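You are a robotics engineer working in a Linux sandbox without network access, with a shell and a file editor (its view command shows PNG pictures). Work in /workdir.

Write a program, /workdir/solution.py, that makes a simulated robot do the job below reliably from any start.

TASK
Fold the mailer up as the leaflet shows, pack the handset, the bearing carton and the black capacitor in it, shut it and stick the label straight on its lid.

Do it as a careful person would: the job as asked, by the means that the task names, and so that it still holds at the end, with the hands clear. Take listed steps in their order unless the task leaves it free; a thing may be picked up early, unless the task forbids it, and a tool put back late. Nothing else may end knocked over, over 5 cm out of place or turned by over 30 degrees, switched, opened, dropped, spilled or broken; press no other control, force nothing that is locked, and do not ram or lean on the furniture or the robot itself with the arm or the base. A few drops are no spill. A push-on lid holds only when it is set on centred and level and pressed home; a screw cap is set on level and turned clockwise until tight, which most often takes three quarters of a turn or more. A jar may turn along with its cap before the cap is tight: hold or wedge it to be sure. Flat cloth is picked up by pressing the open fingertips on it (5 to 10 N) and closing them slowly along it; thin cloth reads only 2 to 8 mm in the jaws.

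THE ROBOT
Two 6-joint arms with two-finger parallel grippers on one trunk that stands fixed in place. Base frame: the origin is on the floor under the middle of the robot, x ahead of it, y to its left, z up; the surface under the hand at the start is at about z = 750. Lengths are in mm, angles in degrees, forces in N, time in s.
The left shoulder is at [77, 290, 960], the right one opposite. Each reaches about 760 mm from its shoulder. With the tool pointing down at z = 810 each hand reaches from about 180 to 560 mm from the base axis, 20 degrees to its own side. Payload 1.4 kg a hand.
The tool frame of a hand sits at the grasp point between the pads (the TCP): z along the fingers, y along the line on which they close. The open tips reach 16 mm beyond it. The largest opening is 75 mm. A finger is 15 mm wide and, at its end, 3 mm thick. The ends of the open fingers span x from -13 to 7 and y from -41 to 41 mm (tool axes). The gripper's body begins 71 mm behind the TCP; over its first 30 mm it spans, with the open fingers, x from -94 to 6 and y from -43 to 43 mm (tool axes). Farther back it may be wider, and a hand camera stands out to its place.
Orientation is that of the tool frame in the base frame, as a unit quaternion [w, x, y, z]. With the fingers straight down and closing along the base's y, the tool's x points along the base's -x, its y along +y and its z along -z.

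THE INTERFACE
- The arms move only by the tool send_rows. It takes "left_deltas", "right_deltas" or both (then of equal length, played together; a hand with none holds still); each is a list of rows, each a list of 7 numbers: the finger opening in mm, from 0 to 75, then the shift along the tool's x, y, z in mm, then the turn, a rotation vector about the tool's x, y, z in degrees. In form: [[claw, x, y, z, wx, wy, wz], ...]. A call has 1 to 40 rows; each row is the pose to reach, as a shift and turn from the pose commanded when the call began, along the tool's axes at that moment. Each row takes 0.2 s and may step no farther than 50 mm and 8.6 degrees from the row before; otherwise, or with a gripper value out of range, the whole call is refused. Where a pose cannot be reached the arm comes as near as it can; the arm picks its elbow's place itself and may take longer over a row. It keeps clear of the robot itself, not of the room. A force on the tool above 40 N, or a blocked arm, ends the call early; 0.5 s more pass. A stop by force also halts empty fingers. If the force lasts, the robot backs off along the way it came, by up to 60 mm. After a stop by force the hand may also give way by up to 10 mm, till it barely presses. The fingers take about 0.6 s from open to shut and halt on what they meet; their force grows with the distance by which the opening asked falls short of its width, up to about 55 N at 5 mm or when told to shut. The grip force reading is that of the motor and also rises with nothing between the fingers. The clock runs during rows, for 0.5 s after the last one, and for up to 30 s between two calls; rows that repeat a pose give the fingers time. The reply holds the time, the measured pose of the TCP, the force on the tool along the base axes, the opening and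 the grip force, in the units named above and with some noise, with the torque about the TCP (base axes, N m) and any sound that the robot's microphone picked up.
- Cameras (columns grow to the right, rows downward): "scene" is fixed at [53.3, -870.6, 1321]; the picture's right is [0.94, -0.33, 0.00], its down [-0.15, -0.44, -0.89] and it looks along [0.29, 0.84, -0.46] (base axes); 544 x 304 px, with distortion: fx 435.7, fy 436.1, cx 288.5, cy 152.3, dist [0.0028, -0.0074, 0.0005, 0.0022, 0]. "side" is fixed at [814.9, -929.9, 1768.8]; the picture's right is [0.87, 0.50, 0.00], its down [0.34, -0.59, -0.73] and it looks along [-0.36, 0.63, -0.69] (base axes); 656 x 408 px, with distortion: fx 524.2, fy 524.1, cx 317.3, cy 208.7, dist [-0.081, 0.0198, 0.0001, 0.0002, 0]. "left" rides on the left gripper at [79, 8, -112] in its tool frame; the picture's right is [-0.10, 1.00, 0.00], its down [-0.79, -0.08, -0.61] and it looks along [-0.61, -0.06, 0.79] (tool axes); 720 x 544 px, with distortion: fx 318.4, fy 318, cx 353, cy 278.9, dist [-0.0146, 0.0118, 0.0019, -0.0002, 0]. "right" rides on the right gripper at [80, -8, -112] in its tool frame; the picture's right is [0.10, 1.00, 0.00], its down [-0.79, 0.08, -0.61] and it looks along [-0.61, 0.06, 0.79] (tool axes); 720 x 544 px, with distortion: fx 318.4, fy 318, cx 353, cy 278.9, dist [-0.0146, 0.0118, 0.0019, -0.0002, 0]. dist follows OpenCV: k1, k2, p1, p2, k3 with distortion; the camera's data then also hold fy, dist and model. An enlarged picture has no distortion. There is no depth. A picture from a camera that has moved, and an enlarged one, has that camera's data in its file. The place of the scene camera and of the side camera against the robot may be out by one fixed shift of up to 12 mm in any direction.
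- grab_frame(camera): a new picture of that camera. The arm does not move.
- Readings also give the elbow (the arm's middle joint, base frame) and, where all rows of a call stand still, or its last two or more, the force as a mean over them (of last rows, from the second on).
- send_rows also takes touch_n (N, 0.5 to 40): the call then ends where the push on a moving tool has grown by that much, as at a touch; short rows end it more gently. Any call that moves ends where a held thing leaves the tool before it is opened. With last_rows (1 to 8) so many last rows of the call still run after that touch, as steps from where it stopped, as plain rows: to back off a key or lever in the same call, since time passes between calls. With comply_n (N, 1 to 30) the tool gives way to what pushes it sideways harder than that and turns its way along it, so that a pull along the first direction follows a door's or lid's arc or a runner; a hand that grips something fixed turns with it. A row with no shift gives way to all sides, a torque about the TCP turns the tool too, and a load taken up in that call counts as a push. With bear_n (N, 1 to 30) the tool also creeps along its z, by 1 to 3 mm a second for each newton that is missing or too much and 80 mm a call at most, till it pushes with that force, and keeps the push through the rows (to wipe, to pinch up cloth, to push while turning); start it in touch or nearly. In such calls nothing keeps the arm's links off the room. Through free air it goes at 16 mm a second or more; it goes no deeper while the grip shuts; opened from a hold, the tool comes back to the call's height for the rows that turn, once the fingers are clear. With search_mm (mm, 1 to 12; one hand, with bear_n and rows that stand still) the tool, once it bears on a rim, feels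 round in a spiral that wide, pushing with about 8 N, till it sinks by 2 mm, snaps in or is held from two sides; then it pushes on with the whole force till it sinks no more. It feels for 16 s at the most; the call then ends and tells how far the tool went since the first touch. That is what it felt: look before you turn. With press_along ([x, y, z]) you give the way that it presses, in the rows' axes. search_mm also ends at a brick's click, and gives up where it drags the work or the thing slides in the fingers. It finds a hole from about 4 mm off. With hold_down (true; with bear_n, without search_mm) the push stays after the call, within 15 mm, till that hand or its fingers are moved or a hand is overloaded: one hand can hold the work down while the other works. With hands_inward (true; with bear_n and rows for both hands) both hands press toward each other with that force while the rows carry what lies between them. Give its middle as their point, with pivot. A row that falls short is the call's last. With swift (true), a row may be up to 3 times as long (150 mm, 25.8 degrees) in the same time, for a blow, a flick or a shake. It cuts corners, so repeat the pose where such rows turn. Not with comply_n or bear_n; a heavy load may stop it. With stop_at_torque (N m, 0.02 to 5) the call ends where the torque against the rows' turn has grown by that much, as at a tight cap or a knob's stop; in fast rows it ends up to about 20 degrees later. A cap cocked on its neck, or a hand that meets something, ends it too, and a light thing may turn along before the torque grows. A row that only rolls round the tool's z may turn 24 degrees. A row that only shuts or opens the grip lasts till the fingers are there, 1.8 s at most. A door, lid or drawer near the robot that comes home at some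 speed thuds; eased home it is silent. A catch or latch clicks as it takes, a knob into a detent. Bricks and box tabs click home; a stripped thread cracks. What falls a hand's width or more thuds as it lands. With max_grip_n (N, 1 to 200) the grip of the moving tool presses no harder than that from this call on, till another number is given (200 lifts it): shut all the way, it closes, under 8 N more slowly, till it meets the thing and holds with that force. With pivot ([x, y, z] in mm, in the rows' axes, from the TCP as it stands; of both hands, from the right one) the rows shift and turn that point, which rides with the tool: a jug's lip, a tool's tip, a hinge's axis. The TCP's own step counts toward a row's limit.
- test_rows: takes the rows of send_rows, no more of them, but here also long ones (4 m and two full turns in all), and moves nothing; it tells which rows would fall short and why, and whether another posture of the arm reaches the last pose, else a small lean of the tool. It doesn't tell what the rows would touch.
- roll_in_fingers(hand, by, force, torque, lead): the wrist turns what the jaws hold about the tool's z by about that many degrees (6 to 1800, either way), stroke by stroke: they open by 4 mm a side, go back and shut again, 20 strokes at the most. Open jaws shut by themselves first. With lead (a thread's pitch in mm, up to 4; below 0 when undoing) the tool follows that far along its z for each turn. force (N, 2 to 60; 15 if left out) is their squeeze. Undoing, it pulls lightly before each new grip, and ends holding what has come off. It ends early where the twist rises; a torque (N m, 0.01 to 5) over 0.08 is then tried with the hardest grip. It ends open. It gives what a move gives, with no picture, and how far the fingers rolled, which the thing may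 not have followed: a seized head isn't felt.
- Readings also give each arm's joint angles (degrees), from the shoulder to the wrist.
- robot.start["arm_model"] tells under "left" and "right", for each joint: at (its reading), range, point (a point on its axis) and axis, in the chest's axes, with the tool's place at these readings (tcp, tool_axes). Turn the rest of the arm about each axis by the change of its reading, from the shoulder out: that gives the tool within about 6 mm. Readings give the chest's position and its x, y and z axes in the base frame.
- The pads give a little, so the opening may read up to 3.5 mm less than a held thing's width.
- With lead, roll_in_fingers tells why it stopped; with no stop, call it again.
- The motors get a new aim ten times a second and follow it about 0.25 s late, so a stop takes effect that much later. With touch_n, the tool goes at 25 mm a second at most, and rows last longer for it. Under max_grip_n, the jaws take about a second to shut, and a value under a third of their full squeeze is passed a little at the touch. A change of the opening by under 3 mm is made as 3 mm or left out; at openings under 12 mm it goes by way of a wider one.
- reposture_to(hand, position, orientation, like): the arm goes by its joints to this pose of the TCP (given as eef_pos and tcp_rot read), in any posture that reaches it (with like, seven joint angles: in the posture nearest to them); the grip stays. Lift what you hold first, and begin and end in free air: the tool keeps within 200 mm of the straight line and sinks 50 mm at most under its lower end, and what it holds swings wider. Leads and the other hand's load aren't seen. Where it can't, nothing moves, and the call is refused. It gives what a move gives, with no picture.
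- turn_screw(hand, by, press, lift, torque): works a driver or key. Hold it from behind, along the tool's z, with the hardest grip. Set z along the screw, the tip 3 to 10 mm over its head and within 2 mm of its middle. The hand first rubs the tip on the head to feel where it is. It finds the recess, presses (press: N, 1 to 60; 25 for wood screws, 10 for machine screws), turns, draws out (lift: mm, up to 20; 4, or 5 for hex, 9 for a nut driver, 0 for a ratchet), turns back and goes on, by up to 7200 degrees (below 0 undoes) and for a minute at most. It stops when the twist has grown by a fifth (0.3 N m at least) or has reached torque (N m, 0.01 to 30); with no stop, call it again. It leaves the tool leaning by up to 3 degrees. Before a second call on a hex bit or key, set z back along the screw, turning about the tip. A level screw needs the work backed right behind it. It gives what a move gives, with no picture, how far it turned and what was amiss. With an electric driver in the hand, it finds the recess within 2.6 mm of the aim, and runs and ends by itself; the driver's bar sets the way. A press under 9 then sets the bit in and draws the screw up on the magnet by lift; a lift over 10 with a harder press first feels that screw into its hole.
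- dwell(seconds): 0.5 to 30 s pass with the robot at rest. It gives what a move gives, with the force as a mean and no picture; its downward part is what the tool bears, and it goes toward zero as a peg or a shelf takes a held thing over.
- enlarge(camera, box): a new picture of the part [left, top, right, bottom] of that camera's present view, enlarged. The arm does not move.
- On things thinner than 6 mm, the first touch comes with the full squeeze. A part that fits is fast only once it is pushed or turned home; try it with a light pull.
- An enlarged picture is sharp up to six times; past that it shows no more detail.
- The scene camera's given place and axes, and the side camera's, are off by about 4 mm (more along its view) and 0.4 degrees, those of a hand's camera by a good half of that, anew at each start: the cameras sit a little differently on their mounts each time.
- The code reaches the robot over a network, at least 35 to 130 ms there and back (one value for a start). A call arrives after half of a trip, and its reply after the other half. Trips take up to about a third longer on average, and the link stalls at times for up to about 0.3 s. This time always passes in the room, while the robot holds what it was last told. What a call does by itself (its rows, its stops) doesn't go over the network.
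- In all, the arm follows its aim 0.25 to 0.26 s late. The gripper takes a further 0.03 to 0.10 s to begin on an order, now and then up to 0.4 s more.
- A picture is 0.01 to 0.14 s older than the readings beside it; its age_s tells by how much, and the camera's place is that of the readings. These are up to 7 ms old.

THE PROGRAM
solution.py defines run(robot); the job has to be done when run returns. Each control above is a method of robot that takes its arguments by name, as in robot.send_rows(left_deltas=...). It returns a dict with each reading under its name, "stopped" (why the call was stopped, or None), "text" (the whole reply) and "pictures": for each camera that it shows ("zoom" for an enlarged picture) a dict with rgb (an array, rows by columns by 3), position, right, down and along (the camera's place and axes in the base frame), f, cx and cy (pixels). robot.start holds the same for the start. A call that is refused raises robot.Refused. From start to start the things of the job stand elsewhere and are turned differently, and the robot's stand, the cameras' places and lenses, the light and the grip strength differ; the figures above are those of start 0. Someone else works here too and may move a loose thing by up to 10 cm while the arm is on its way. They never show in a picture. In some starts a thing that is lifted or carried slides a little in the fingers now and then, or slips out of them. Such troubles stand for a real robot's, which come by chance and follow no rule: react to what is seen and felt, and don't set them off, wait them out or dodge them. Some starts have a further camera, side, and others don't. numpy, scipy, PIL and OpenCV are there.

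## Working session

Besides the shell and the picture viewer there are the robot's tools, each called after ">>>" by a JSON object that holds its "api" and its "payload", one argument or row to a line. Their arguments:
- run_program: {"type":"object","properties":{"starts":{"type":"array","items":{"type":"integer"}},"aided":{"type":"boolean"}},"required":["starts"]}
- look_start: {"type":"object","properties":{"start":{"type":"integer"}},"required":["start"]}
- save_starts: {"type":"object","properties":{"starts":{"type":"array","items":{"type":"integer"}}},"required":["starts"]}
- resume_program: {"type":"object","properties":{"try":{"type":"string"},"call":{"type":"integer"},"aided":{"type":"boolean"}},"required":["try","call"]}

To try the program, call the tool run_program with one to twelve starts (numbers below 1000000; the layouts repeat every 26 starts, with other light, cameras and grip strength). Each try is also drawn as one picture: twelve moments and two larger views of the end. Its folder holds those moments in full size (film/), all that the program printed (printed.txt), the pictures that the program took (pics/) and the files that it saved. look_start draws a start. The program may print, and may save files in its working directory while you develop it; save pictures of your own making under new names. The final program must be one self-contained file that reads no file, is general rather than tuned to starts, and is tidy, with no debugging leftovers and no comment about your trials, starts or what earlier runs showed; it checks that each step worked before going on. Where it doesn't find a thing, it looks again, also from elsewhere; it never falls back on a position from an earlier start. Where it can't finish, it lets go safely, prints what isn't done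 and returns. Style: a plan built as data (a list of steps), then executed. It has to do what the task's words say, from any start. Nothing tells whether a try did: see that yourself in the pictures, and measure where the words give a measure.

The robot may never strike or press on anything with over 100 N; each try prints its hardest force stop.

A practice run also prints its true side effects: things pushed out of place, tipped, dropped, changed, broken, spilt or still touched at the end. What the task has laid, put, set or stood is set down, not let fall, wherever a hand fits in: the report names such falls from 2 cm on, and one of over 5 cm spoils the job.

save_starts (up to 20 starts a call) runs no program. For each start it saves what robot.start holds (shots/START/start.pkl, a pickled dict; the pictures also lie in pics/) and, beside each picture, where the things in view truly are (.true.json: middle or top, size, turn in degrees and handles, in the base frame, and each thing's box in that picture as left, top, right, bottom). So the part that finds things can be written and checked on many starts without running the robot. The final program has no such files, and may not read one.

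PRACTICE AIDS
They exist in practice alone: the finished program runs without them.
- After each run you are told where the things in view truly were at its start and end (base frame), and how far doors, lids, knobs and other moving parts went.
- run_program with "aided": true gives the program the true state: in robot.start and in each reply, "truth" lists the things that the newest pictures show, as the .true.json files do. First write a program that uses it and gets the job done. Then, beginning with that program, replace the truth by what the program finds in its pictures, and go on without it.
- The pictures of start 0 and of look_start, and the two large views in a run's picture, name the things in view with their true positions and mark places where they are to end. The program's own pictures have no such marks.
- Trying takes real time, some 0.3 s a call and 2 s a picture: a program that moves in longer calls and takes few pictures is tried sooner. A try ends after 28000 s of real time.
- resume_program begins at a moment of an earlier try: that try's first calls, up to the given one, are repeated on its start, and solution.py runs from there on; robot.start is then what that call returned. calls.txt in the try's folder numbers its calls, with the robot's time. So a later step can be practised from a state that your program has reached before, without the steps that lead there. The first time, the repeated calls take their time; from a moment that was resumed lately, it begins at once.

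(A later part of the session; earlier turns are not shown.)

```bash
cd /workdir && wc -l sol/*.py && cp -r sol sol_bak_ctx16 && cat sol/50_cell.py
```

```text
   155 sol/10_geometry.py
   216 sol/20_arm.py
   120 sol/30_mailer.py
   350 sol/40_vision.py
   377 sol/50_cell.py
   146 sol/60_survey.py
   276 sol/70_skills.py
   547 sol/80_fold.py
   188 sol/82_pack.py
   155 sol/84_shut.py
   142 sol/86_label.py
   119 sol/90_plan.py
  2791 total
# ---------------------------------------------------------------------------- moving and looking

SHELF = block_cloud((120, 172), (-430, 430), (812, 858), 16)
MAST = np.array([30.0, 0.0])
SIGHT = unit((-0.35, 0, 0.94))      # the hand camera's clear line of sight, in the tool frame
FLAT_ON_BOARD = (8, 8, 0.3, 0.2, 0.2, 3)
HELD_DOWN = (4, 4, 0.5, 0.5, 0.5, 2.5)
HELD_UP = 18                        # fingertips that fall so far short have met something unforeseen


class Cell:
    """The robot, and what it knows of the things before it."""

    def __init__(self, robot):
        self.robot = robot
        self.arms = {hand: Arm(hand) for hand in HANDS}
        self.mailer = None
        self.items = {}
        self.label = None
        self.label_grip = None          # how the right hand holds the label, while it does
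        self.labelled = False
        self.edge = None
        self.end = 400.0                # the board reaches at least this far to the left
        self.unseen = block_cloud((200, 700), (-600, 500), (LABEL_Z, LABEL_Z), 25)
        self.fixed = {name: picture for name, picture in robot.start['pictures'].items() if name not in HANDS}
        self.corrections = {}
        self.clicks = 0
        self.note(robot.start)
        for hand, arm in self.arms.items():
            arm.command, arm.goal = read_pose(robot.start, hand), arm.joints
            arm.mount = inv(arm.command) @ camera_pose(robot.start['pictures'][hand])

    def note(self, reply):
        self.clicks += str(reply.get('heard')).count('click')
        for hand, arm in self.arms.items():
            if hand + '_eef_pos' in reply:
                arm.joints = inverse(hand, read_pose(reply, hand))
                arm.width = reply[hand + '_gripper_width']
                arm.force = np.array(reply[hand + '_ft_force'])
        return reply

    # -- room

    def obstacles(self, hand, mailer=None, without=()):
        """Points on everything that this hand must keep clear of."""
        clouds = [(mailer or self.mailer).cloud(without), self.unseen]
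        if 'other hand' not in without:
            clouds.append(self.arms[OTHER[hand]].cloud())
        for name, T in self.items.items():
            if name not in without:
                length, width, height = ITEMS[name][0]
                clouds.append(apply(T, block_cloud((-length / 2, length / 2), (-width / 2, width / 2), (0, height), 9)))
        if self.label is not None:
            clouds.append(apply(self.label, block_cloud(*FEEDER, 12)))
            if 'label' not in without:
                clouds.append(apply(self.label, block_cloud((-50, 50), (-50, 50), (0, 0), 10)))
        return np.vstack(clouds)

    def room(self, hand, q, points, opening=None, touching=False):
        """How far a hand is from the points, the board, the walls and the robot's stand, up to 30 mm.

        A hand that is to touch something is granted the more, the nearer to its fingertips.
        """
        arm = self.arms[hand]
        frames, shape = arm.frames(q), arm.shape(opening)
        reach = (arm.opening if opening is None else opening) / 2

        def grant(local):
            away = np.linalg.norm(np.c_[local[:, 0] - TIP[0], abs(local[:, 1]) - reach, local[:, 2] - TIP[2]], axis=1)
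            return (14 - 0.3 * away).clip(0, None) if touching else 0

        vertices = apply(frames[-1], shape.vertices)
        spheres = link_spheres(frames)
        heights = vertices[:, 2] - BOARD_Z
        rooms = [shape.clearance(frames[-1], points, grant), link_clearance(spheres, points),
                 (heights + grant(shape.vertices) * (heights > -0.5) - 14 * touching * (heights <= -0.5)).min(),
                 self.end + WALL_GAP - max(vertices[:, 1].max(), spheres[:, 1].max() + 40)]
        if vertices[:, 0].min() < 215:
            rooms += [shape.clearance(frames[-1], SHELF), shape.clearance(forward(hand, q), SHELF),
                      np.linalg.norm(vertices[:, :2] - MAST, axis=1).min() - 70,
                      np.linalg.norm(spheres[:, :2] - MAST, axis=1).min() - 110]
        if self.edge is not None:
            rooms.append((self.edge + BOARD_DEPTH + 0.4 * (vertices[:, 2] - BOARD_Z) - vertices[:, 0]).min())
        return min(rooms)

    def cost(self, hand, T, points, opening, force, other):
        """What speaks against a working pose: little room, little reach, and a command near the other arm's."""
        arm = self.arms[hand]
        q = arm.readings_for(T)
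        margin = joint_margin(q)
        room = self.room(hand, q, points, opening, touching=True) if margin > 3 else -np.inf
        if room < -3:
            return np.inf
        sent = link_frames(hand, q + arm.lead_for(T, force) if force.any() else q)
        between = min(arm.shape(opening).clearance(sent[-1], other), link_clearance(link_spheres(sent), other))
        lacks = np.clip([16 - room, 5 - room, 14 - margin, 26 - between], 0, None)
        return lacks ** 2 @ (1 / 6, 3, 1 / 10, 1 / 16) + SIGN[hand] * T[1, 2]

    def refusal(self, hand, poses, forces):
        """The number of the first of these poses that the robot would not go to, or None."""
        arm = self.arms[hand]
        try:
            way = np.array([arm.goal, *self.route(hand, arm.readings_for(poses[0]), self.arms[OTHER[hand]].cloud(), tries=80)])
        except Trouble:
            return 0
        path = [*np.array([np.interp(np.linspace(0, len(way) - 1, 21), range(len(way)), joint) for joint in way.T]).T[1:],
                *(arm.readings_for(T) + arm.lead_for(T, force) for T, force in zip(poses, forces))]
        rows = np.array([arm.row_to(forward(hand, within_range(q)), 0) for q in path])
        for before, vector in zip(rows[:, 4:], rows[1:, 4:]):
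            if before @ vector < -90 ** 2:
                vector -= 360 * unit(vector)
        short = re.search(r'row (\d+): the arm would meet', self.robot.test_rows(**{hand + '_deltas': rows.tolist()})['text'])
        return short and max(0, int(short[1]) - 21)

    def choose(self, hand, options, place, scenes, opening=0, change=None, penalties=0.0, forces=None, steady=2):
        """The tool poses, one for each scene of obstacles, that leave most room and reach.

        place(option, k) gives an option's pose in scene k, or None. The same option serves throughout,
        unless change gives the costs of going from one to another after the steady first ones. With the
        forces that the fingertips will push with, the robot is asked whether it can do so beside the other arm.
        """
        stay = np.where(np.eye(len(options)), 0, np.inf)
        costs = np.array(np.broadcast_to(penalties, (len(scenes), len(options))), float)
        other = NOTHING if forces is None else self.arms[OTHER[hand]].sent_cloud()
        pushes = np.broadcast_to(ZERO if forces is None else forces, (len(scenes), 3))
        poses = {}
        for _ in range(25):
            total, choices = np.zeros(len(options)), []
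            for k, (points, jaws) in enumerate(zip(scenes, np.broadcast_to(opening, len(scenes)))):
                ways = total[:, None] + (stay if change is None or k < steady else change)
                choices.append(ways.argmin(0))
                total = ways.min(0)
                for i in np.flatnonzero(np.isfinite(total + costs[k])):
                    if (k, i) not in poses:
                        T = poses[k, i] = place(options[i], k)
                        costs[k, i] += np.inf if T is None else self.cost(hand, T, points, jaws, pushes[k], other)
                total += costs[k]
            if not np.isfinite(total.min()):
                break
            picks = [total.argmin()]
            for choice in choices[:0:-1]:
                picks.insert(0, choice[picks[0]])
            chosen = [poses[pick] for pick in enumerate(picks)]
            refused = None if forces is None else self.refusal(hand, chosen, pushes)
            if refused is None:
                return chosen
            for (k, i), T in poses.items():
                if k == refused and T is not None and np.linalg.norm(apply(T, WRIST) - apply(chosen[k], WRIST)) < 30:
                    costs[k, i] = np.inf
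        raise Trouble(f'the {hand} hand has no room for its work')

    def route(self, hand, goal, points, wanted=12, tries=500):
        """A path of joint readings from where the arm was sent last to a goal, round the obstacles."""
        arm = self.arms[hand]
        start = arm.goal
        room = lambda q: self.room(hand, q, points)
        ends = [(apply(arm.tool(q), TIP), min(wanted, room(q) - 1)) for q in (start, goal)]

        def free(a, b):
            count = int(max(abs(b - a) * (1, 1, 0.8, 0.6, 0.4, 0.25)) / 1.2) + 1
            for k in sorted(range(1, count + 1), key=lambda k: -(k & -k)):
                q = a + (b - a) * k / count
                tip = apply(arm.tool(q), TIP)
                if room(q) < min([wanted] + [least + 0.1 * np.linalg.norm(tip - end) for end, least in ends]):
                    return False
            return True

        if free(start, goal):
            return [goal]
        random = np.random.default_rng(0)
        trees = [[[start]], [[goal]]]
        for attempt in range(tries):
            grown, facing = trees[attempt % 2], trees[1 - attempt % 2]
            branch = grown[random.integers(len(grown)) if attempt > 20 else 0]
            T = arm.tool(branch[-1])
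            outward = unit(UP - T[:3, 2] + (0, 0.4 * SIGN[hand], 0))
            shift = outward * random.uniform(20, 110) + random.normal(0, 15 + attempt / 8, 3)
            q = arm.readings_for(pose(shift) @ T @ pose(rotation=turn(random.normal(0, 4 + attempt / 20, 3))))
            if joint_margin(q) > 3 and free(branch[-1], q):
                grown.append(branch + [q])
                for far in sorted(facing, key=lambda path: len(path) * 20 + abs(path[-1] - q).sum())[:3]:
                    if free(q, far[-1]):
                        path = grown[-1] + far[::-1]
                        return (path[::-1] if attempt % 2 else path)[1:]
        raise Trouble(f'the {hand} hand finds no way to {np.round(arm.tool(goal)[:3, 3])}')

    # -- motion

    def commands_for(self, hand, path, speed):
        """The poses to command along a path of (joint readings, lead), and the time at each."""
        arm = self.arms[hand]
        poses = [arm.command]
        for point in path:
            length, angle = gap(forward(hand, arm.goal), forward(hand, point[0]))
            for q, lead in np.linspace((arm.goal, arm.lead), point, int(max(length / 12, angle / 3)) + 2)[1:]:
                arm.heading = np.where(abs(q - arm.goal) > 0.05, np.sign(q - arm.goal), arm.heading)
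                arm.goal, arm.lead = q, lead
                poses.append(forward(hand, within_range(q + lead + 0.7 * FRICTION * arm.heading)))
        gaps = np.array([gap(a, b) for a, b in zip(poses, poses[1:])])
        return poses, np.r_[0, np.cumsum(np.maximum(gaps[:, 0] / speed, gaps[:, 1] / min(speed / 2, 40)) + 1e-6)]

    def drive(self, paths, speed=60, wait=0, opening=None, **options):
        """Send hands together along paths of joint readings, at a speed in mm/s; the jaws go evenly to an opening."""
        before = {hand: (arm.lead, arm.opening) for hand, arm in self.arms.items()}
        commands = {hand: self.commands_for(hand, path, speed) for hand, path in paths.items()}
        strides = np.ones(int(np.ceil(max(clock[-1] for _, clock in commands.values()) / 0.2)) + (speed > 80))
        strides[[0, -1]] = 0.5 if speed > 80 else 1
        progress = np.r_[np.cumsum(strides) / strides.sum(), np.ones(round(wait / 0.2))]
        rows, jaws, count = {}, {}, len(progress)
        for hand, (poses, clock) in commands.items():
            places = np.interp(progress * clock[-1], clock, np.arange(len(poses)))
            rows[hand] = [blend(poses[k], poses[k + 1], p - k) for p in places for k in [min(int(p), len(poses) - 2)]]
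            arm = self.arms[hand]
            jaws[hand] = np.interp(progress, (0, 1), (arm.opening, arm.opening if opening is None else opening))
            arm.opening = jaws[hand][-1]
        first = 0
        while first < count:
            last = min([count, first + 40] + [k for hand, poses in rows.items() for k in range(first, count)
                                              if gap(self.arms[hand].command, poses[k])[1] > 165])
            deltas = {hand + '_deltas': list(map(self.arms[hand].row_to, poses[first:last], jaws[hand][first:last]))
                      for hand, poses in rows.items()}
            verdict = self.robot.test_rows(**deltas)['text']
            if 'every row' not in verdict:
                for hand in rows:
                    arm = self.arms[hand]
                    arm.lead, arm.opening = before[hand]
                    arm.goal = inverse(hand, arm.command) - arm.lead
                raise OutOfReach(verdict[:300])
            reply = self.note(self.robot.send_rows(**deltas, **options))
            for hand, poses in rows.items():
                self.arms[hand].command = poses[last - 1]
                self.arms[hand].adrift |= f'{hand} hand out of reach' in reply['text']
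            first = last
            if reply['stopped']:
                for hand, arm in self.arms.items():
                    arm.command, arm.goal, arm.lead = read_pose(reply, hand), arm.joints, np.zeros(6)
                raise (Slip if 'held thing' in reply['stopped'] else Trouble)(reply['stopped'])
        return reply

    def path_through(self, hand, poses, forces=None):
        """Straight lines through true poses; the command leads by what makes the fingertips push with the forces."""
        arm = self.arms[hand]
        path, last, lead = [], arm.target(), arm.lead
        for k, T in enumerate(poses):
            before = lead
            if forces is not None:
                lead = arm.lead_for(T, np.broadcast_to(forces, (len(poses), 3))[k])
            length, angle = gap(last, T)
            shares = np.linspace(0, 1, int(max(length / 15, angle / 5)) + 2)[1:]
            path += [(arm.readings_for(blend(last, T, share)), before + share * (lead - before)) for share in shares]
            last = T
        return path

    def glide(self, hand, poses, forces=None, speed=60, wait=0, **options):
        """Go in straight lines; where the robot will not lead the hand as far as the forces ask, push less."""
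        for share in (1, 0.8, 0.6) if np.any(forces) else ():
            with suppress(OutOfReach):
                return self.drive({hand: self.path_through(hand, poses, share * np.array(forces))}, speed, wait, **options)
        return self.drive({hand: self.path_through(hand, poses, None if forces is None else 0.4 * np.array(forces))}, speed, wait, **options)

    def wait(self, seconds):
        self.note(self.robot.dwell(seconds=seconds))

    def miss(self, hand):
        """From where the fingertips are to where they were sent."""
        arm = self.arms[hand]
        return apply(arm.target(), TIP) - arm.tip()

    def settle(self, hand, within=1.0, tries=2):
        """Command beyond the goal by what the soft joints fall short."""
        arm = self.arms[hand]
        for _ in range(tries):
            miss = np.linalg.norm(self.miss(hand))
            if miss < within:
                break
            if miss > HELD_UP:
                raise Trouble(f'the {hand} hand is held up by something')
            self.drive({hand: [(arm.goal, arm.lead + arm.goal - arm.joints)]})

    def push_force(self, hand, direction):
        """The force along a direction that it takes to make up what the fingertips fall short."""
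        torques = joint_torques(hand, self.arms[hand].goal, direction)
        return self.miss(hand) @ direction / (1000 * (torques ** 2 / STIFFNESS).sum())

    def grip(self, hand, opening, force=200, wait=0.6):
        arm = self.arms[hand]
        arm.opening = opening
        self.drive({hand: [(arm.goal, arm.lead)]}, wait=wait, max_grip_n=force)
        return arm.width

    def travel(self, hand, T, opening=None, speed=200, without=()):
        """Go through free air to a pose; the fingers take their opening on the way."""
        arm = self.arms[hand]
        final = arm.opening if opening is None else opening
        widest = max(arm.opening, final)
        for wanted in (12, 28):
            try:
                arm.opening = widest
                path = self.route(hand, arm.readings_for(T), self.obstacles(hand, without=without), wanted)
                arm.opening = final
                self.drive({hand: [(q, np.zeros(6)) for q in path]}, speed)
                break
            except OutOfReach:
                if wanted > 12:
                    raise
        if arm.adrift:
            arm.command, arm.adrift = forward(hand, arm.joints + FRICTION * arm.heading), False
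            self.drive({hand: [(arm.goal, arm.lead)]})

    def touches(self, hand):
        tip = apply(self.arms[hand].target(), TIP)
        return np.linalg.norm(self.mailer.cloud() - tip, axis=1).min() < 14

    def pinches(self, hand):
        return self.arms[hand].opening == 0 and self.arms[hand].width > 0.6

    def approach(self, hand, T, opening=None, **options):
        """Go up to the mailer and, unless the other hand holds it, make sure that it is still there."""
        self.travel(hand, T, opening, **options)
        if not self.touches(OTHER[hand]):
            believed = self.mailer
            self.look([hand], floor_doubt=(10, 10, 0.3, 0.2, 0.2, 4))
            if np.greater(gap(believed.floor, self.mailer.floor), (9, 5)).any():
                raise Trouble('the mailer has moved')
            self.mailer = believed

    # -- sight

    def view(self, camera, focus=None):
        """A new picture with the arms left out of it; a fixed camera is enlarged on some points, or on the mailer."""
        if camera in HANDS:
            picture = self.note(self.robot.grab_frame(camera=camera))['pictures'][camera]
            strain = abs(self.arms[camera].lead).max()      # a hand that presses is bent more than its readings tell
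            view = View(picture, self.arms[camera].camera(), (1 + 0.4 * strain, 0.2 + 0.1 * strain))
        else:
            whole = View(self.fixed[camera])
            pixels = whole.project(self.mailer.cloud() if focus is None else focus)
            half = whole.size * min(0.5, ((np.ptp(pixels, axis=0) / 2 + 22) / whole.size).max())
            middle = ((pixels.min(0) + pixels.max(0)) / 2).clip(half, whole.size - half)
            box = [float(v) for v in (*(middle - half), *(middle + half))]
            picture = self.note(self.robot.enlarge(camera=camera, box=box))['pictures']['zoom']
            view = View(picture, self.corrections.get(camera, np.eye(4)) @ camera_pose(picture), (1.0, 0.08))
        for hand, arm in self.arms.items():
            frames = arm.frames(arm.joints)
            view.hide([apply(frames[-1], part) for part in arm.shape(arm.width).parts])
            if hand != camera:
                joints = [F[:3, 3] for F in frames[:5]] + [link_spheres(frames)[0]]
                ball = corners((-36, 36), (-36, 36), (-36, 36))
                view.hide([np.vstack([ball + a, ball + b]) for a, b in zip(joints[1:], joints[2:])])
        return view

    def vantage(self, hand, target, distance=260, heading=None, lean=20, mailer=None, beside=NOTHING):
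        """The nearest pose from which a hand's camera looks at a target, leaning about so."""
        arm = self.arms[hand]
        points = np.vstack([self.obstacles(hand, mailer), beside])
        wish = aim(-40 * SIGN[hand] if heading is None else heading, lean, 0)[:, 2]
        options = []
        for h, l, s in product(range(-180, 180, 30), (0, 15, 30, 45, 60), range(-180, 180, 30)):
            R = aim(h, l, s)
            off = np.degrees(np.arccos(min(1, R @ SIGHT @ wish)))
            if off < 35 and (l or not h):
                for far in (distance, distance + 50):
                    q = arm.readings_for(at(target - far * R @ SIGHT, R, arm.mount[:3, 3]))
                    options.append((2 * off + 0.4 * (far - distance) + 0.5 * abs(q - arm.goal).max(), q))
        for _, q in sorted(options, key=lambda option: option[0]):
            if joint_margin(q) > 4 and self.room(hand, q, points) > 22:
                return arm.tool(q)
        raise Trouble(f'the {hand} hand cannot look at {np.round(target)}')

    def look(self, cameras, angle_doubt=None, floor_doubt=FLAT_ON_BOARD):
        """Measure the mailer anew; angle_doubt names the creases that may have moved."""
        views = [self.view(camera) for camera in (*cameras, *self.corrections)]
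        believed = self.mailer.level() if floor_doubt[2] <= 1 else self.mailer
        mailer, share = track_mailer(views, believed, floor_doubt, angle_doubt or {})
        if share < 0.4:
            raise Trouble('the mailer is not where it should be')
        self.mailer = mailer
```

```bash
cd /workdir && cat sol/70_skills.py
```

```text
# ---------------------------------------------------------------------------- what a hand can do

FINGER_ENDS = corners((-7.6, 5), (-3, 3), (16,))
PINCH_FORCE = 25
PIN_FORCE = 16
SET_SHARE = 0.59      # so much of a fold stays in the card
SWEEP_LEANS = (15, 30, 45, 57)
CREASE_STIFFNESS = {'front': 5.6, 'back': 5.6, 'lid': 6.0, 'tuck': 2.8, 'wing': 3.0, 'ear': 0.7}    # N mm per degree


def possible(plan, *args):
    """Whether a way to do something can be planned."""
    with suppress(Trouble):
        return bool(plan(*args))


def first_way(plan, options):
    """The plan for the first of these options that has one."""
    for option in options[:-1]:
        with suppress(Trouble):
            return plan(option)
    return plan(options[-1])


def nearer_first(point):
    return sorted(HANDS, key=lambda hand: -SIGN[hand] * (point[1] + 20))


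def leaning(cell, leans, step=30):
    """All ways to hold the tool at these leans, square to the mailer."""
    return [aim(cell.mailer.yaw() + heading, lean, spin) for lean in leans for heading in (range(0, 360, step) if lean else (0,))
            for spin in range(0, 360, step)]


def swivel_costs(rotations, most=35):
    rotations = np.array(rotations)
    apart = np.degrees(np.arccos(((np.einsum('aij,bij->ab', rotations, rotations) - 1) / 2).clip(-1, 1)))
    return np.where(apart <= most, 0.2 * apart, np.inf)


def standing(point, rotation, normal=UP):
    """The pose in which the shut fingertips just touch a surface at a point."""
    T = at(point, rotation)
    return pose(-normal * ((apply(T, FINGER_ENDS) - point) @ normal).min()) @ T


def backed(T, distance):
    return T @ pose((0, 0, -distance))


def raised(T, height):
    return pose(height * UP) @ T


def swept_by(cell, hand, poses, opening=0):
    """Points on a hand in all of these poses."""
    arm = cell.arms[hand]
    return thinned(np.vstack([arm.cloud(arm.readings_for(T), opening) for T in poses]))


def watch(cell, hand, height=30):
    """Stand back to the hand's own side, its camera on the mailer."""
    target = cell.mailer.point('floor', 10, 30 * SIGN[hand], height)
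    cell.travel(hand, cell.vantage(hand, target, 310, heading=cell.mailer.yaw() - 60 * SIGN[hand], lean=36 + height / 5))


def come_down(cell, hand, T, force, height=25, most=5):
    """Set the shut fingertips down at a pose and press with a force."""
    cell.approach(hand, raised(T, height), 0)
    cell.glide(hand, [raised(T, 4)])
    cell.settle(hand, 2, 1)
    cell.glide(hand, [T, T], [ZERO, -force * UP], 40, wait=0.2)
    if cell.miss(hand)[2] > most + 0.3 * force:
        raise Trouble(f'the {hand} hand finds nothing to press on')


def lift_off(cell, hand, height=25):
    T = cell.arms[hand].target()
    cell.glide(hand, [T, raised(T, height)], ZERO, 70)


def pin_pose(cell, hand, points, states=(), leans=(0, 15, 30, 42), toward=UP, without=(), beside=NOTHING):
    """How to press on one of these points, clear of the states to come; the wrist would lie toward a direction."""
    later = thinned(np.vstack([beside] + [cell.obstacles(hand, state, without) for state in (cell.mailer, *states)]))
    options = list(product(points, leaning(cell, leans, 15)))
    place = lambda option, k: raised(standing(*option), 25 * k)
    penalties = np.array([20 * (1 - unit(R @ WRIST) @ unit(toward)) for _, R in options])
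    penalties += np.repeat(range(len(points)), len(options) // len(points))
    return cell.choose(hand, options, place, [later, cell.obstacles(hand, without=without)], penalties=penalties)[0]


def pinch_poses(cell, hand, panel, spot, states, headings, bends=None, flips=(1, -1), opening=0, without=(), through=()):
    """How to hold a panel by its faces at a spot in each state; the jaws may turn it to any of the bends.

    With an opening, two poses come first: before and around the panel as it is now.
    through names further panels that lie between the fingers.
    """
    options = list(product(headings, flips, bends or [cell.mailer.angles[panel]]))
    grips = [pose((*spot, 0), rz(heading) @ [[0, 0, 1], [flip, 0, 0], [0, flip, 0]]) for heading, flip, _ in options]
    first = 2 * (opening > 0)
    states = [states[0]] * first + list(states)
    scenes = [cell.obstacles(hand, state, without + (panel, *through) * (k >= first)) for k, state in enumerate(states)]
    place = lambda i, k: backed(states[k].folded({panel: options[i][2]}).poses[panel] @ grips[i], 45 * (k < first - 1))
    change = [[0.2 * abs(a[2] - b[2]) if a[:2] == b[:2] and abs(a[2] - b[2]) < 21 else np.inf for a in options] for b in options]
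    return cell.choose(hand, range(len(options)), place, scenes, [opening] * first + [5] * (len(states) - first),
                       np.array(change), np.array([abs(bend - cell.mailer.angles[panel]) / 20 for _, _, bend in options]))


def squeeze(cell, hand, force=PINCH_FORCE):
    cell.grip(hand, 0, force, 1.2)
    if not cell.pinches(hand):
        raise Trouble(f'the {hand} fingers miss the card')


def pinch(cell, hand, grip, opening=30):
    cell.approach(hand, backed(grip, 45), opening)
    cell.glide(hand, [grip])
    cell.settle(hand, 2, 1)
    squeeze(cell, hand)


def holding(cell, hand, panel, measured=False):
    """Gives, for a state of the mailer, the pose of the hand that holds this panel."""
    arm = cell.arms[hand]
    grip = inv(cell.mailer.poses[panel]) @ (arm.tool() if measured else arm.target())
    return lambda state: state.poses[panel] @ grip


def let_go(cell, hand, opening=30, distance=45):
    cell.grip(hand, opening)
    cell.glide(hand, [backed(cell.arms[hand].target(), distance)], ZERO, 90)


def push_through(cell, hand, poses, forces, speed=60, most=10):
    """Follow poses against the expected forces; what the fingertips fall short of one adds to the push."""
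    extra = 0.0
    for k, (T, force) in enumerate(zip(poses, forces)):
        way, last = unit(force), k == len(poses) - 1
        for _ in range(2 + last):
            cell.glide(hand, [T], force + extra * way, speed)
            extra = np.clip(extra + 0.9 * cell.push_force(hand, way), -np.linalg.norm(force), most)
            if abs(cell.miss(hand) @ way) < (2 if last else 6):
                break
        if np.linalg.norm(cell.miss(hand)) > HELD_UP:
            raise Trouble(f'the {hand} hand is held up by something')


def insist(cell, hand, T, force, speed, **options):
    """Go on to a pose though what is between the fingers gives way."""
    for _ in range(5):
        with suppress(Slip):
            return cell.glide(hand, [T], force, speed, **options)
    raise Trouble(f'the {hand} hand does not get on')


def sprung_back(angle):
    """Where a crease comes to rest after it was held at an angle."""
    return max(0.0, min(SET_SHARE * angle, angle - 24))


def overfold(angle):
    return angle / SET_SHARE


@lru_cache(maxsize=None)
def finger_cloud():
    """Points along the edges of the shut fingers."""
    edges = [(x, s * thick, 16 - height) for height, width, thick in FINGER for x in (5, 5 - width) for s in (1, -1)]
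    return np.vstack([spaced(a, b, 4) for a, b in zip(edges, edges[4:])])


def behind(mailer, panel, spot, rotation):
    """The shut fingers, their tips under a spot, just touching a panel's outer face; the tips' gap; the lever of the touch."""
    frame, (_, point, axis, outline) = mailer.poses[panel], PANELS[panel]
    T = at(mailer.point(panel, *spot), rotation)
    fingers = apply(inv(frame) @ T, finger_cloud())
    fingers = fingers[inside(outline, fingers)]
    depth = fingers[:, 2].max()
    touch = fingers[fingers[:, 2] > depth - 1].mean(0) * (1, 1, 0)
    return pose(-(depth + CARD / 2) * frame[:3, 2]) @ T, depth, np.linalg.norm(np.cross(touch - point, axis))


def sweep_poses(cell, hand, panel, spot, states, forces, rotations=None, ending=None, beside=NOTHING):
    """How to come in behind a panel and push it through the states, at one spot or at one for each.

    Two poses of approach come first.
    """
    rotations = rotations or leaning(cell, SWEEP_LEANS)
    spots = np.broadcast_to(spot, (len(states), 2))[[0, 0, *range(len(states))]]
    states = [states[0], states[0], *states]
    scenes = [np.vstack([cell.obstacles(hand, state, (panel,) * (k > 1)), beside]) for k, state in enumerate(states)]
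    touches = [[behind(state, panel, spot, R) for R in rotations] for state, spot in zip(states[2:], spots[2:])]
    touches = touches[:1] * 2 + touches
    depths, levers = np.array([[touch[1:] for touch in row] for row in touches]).transpose(2, 0, 1)

    def place(i, k):
        T = touches[k][i][0]
        height = lambda T: apply(T, FINGER_ENDS)[:, 2].min() - BOARD_Z
        if k > 1:
            return T if height(T) > 4 else None
        T = pose(-8 * states[k].poses[panel][:3, 2]) @ T
        return backed(raised(T, max(0, 3 - height(T))), 40 * (k == 0))

    wanted = np.array([[0.85 * lever_of(panel, spot)] for spot in spots])
    penalties = np.where(depths < 32, depths / 2 + (wanted - levers).clip(0, None) ** 2 / 8, np.inf)
    if ending is not None:
        penalties[-1] += swivel_costs([ending, *rotations])[0, 1:]
    return cell.choose(hand, range(len(rotations)), place, scenes, change=swivel_costs(rotations), penalties=penalties,
                       forces=[ZERO, ZERO, *forces], steady=3)


def stages(mailer, crease, end, step=20):
    """The states on the way to a crease's angle."""
    return [mailer.folded({crease: angle}) for angle in spaced(mailer.angles[crease], end, step)]


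def crease_moment(crease, angle, rest):
    """The moment in N mm that holds a crease at an angle, if it would rest at another."""
    return CREASE_STIFFNESS[crease.split()[-1]] * (angle - max(rest, sprung_back(angle)))


def lever_of(panel, spot):
    _, point, axis, _ = PANELS[panel]
    return np.linalg.norm(np.cross((*spot, 0) - point, axis))


def push_forces(states, panel, spot):
    """The forces with which a fingertip pushes a panel; it lifts as little as its friction allows."""
    forces = []
    for state in states:
        normal = state.poses[panel][:3, 2]
        way = unit(normal * (1, 1, 0.4 if normal[2] > 0 else 1))
        moment = crease_moment(panel, state.angles[panel], states[0].angles[panel])
        forces.append(way / (way @ normal) * moment / lever_of(panel, spot))
    return np.array(forces)


def sweep(cell, hand, panel, track, end, rest, **manner):
    """Push a panel over to an angle, hold it there and let it spring back to about its rest.

    On the way the fingertips slide along a track of spots on the panel; they return at its last one.
    """
    states = stages(cell.mailer, panel, end)
    angles = [state.angles[panel] for state in states]
    spots = np.array([np.interp(angles, np.linspace(0, end, len(track)), along) for along in zip(*track)]).T
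    forces = push_forces(states, panel, spots[-1])
    poses = sweep_poses(cell, hand, panel, spots, states, forces, **manner)
    cell.travel(hand, poses[0], 0)
    cell.glide(hand, poses[1:3])
    push_through(cell, hand, poses[3:], forces[1:], most=2.5 + np.linalg.norm(forces[-1]))
    cell.mailer = states[-1]
    snap(cell, 'pushed', ()); tipinfo(cell, hand)
    cell.wait(4)
    before = states[0].folded({panel: states[0].angles[panel] - 12})
    back = [pose(state.point(panel, *spots[-1]) - state.point(panel, *there)) @ T
            for T, state, there in zip(poses[1:], [before, *states], [spots[0], *spots]) if state.angles[panel] > rest - 38][::-1]
    cell.glide(hand, back[1:] + [backed(back[-1], 40)], ZERO, 90)
    cell.mailer = cell.mailer.folded({panel: rest})


def fold_over(cell, hand, panel, track, wanted, least, doubts, height=30, **manner):
    """Fold a panel over, harder each time, till it is seen to stay beyond the least angle; the other hand holds the mailer.

    doubts names other creases that may move.
    """
    for more in (0, 6, 12, None):
        if cell.mailer.angles[panel] > least:
            return
        if cell.mailer.angles['back'] < UPRIGHT - 8:
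            raise Trouble('the back wall has sunk')
        if more is not None:
            sweep(cell, hand, panel, track, overfold(wanted) + more, wanted, **manner)
            watch(cell, hand, height)
            cell.look(HANDS, doubts | {panel: 14}, HELD_DOWN)
            report(cell, 'swept')
    raise Trouble(f'the {panel} does not stay folded')
```

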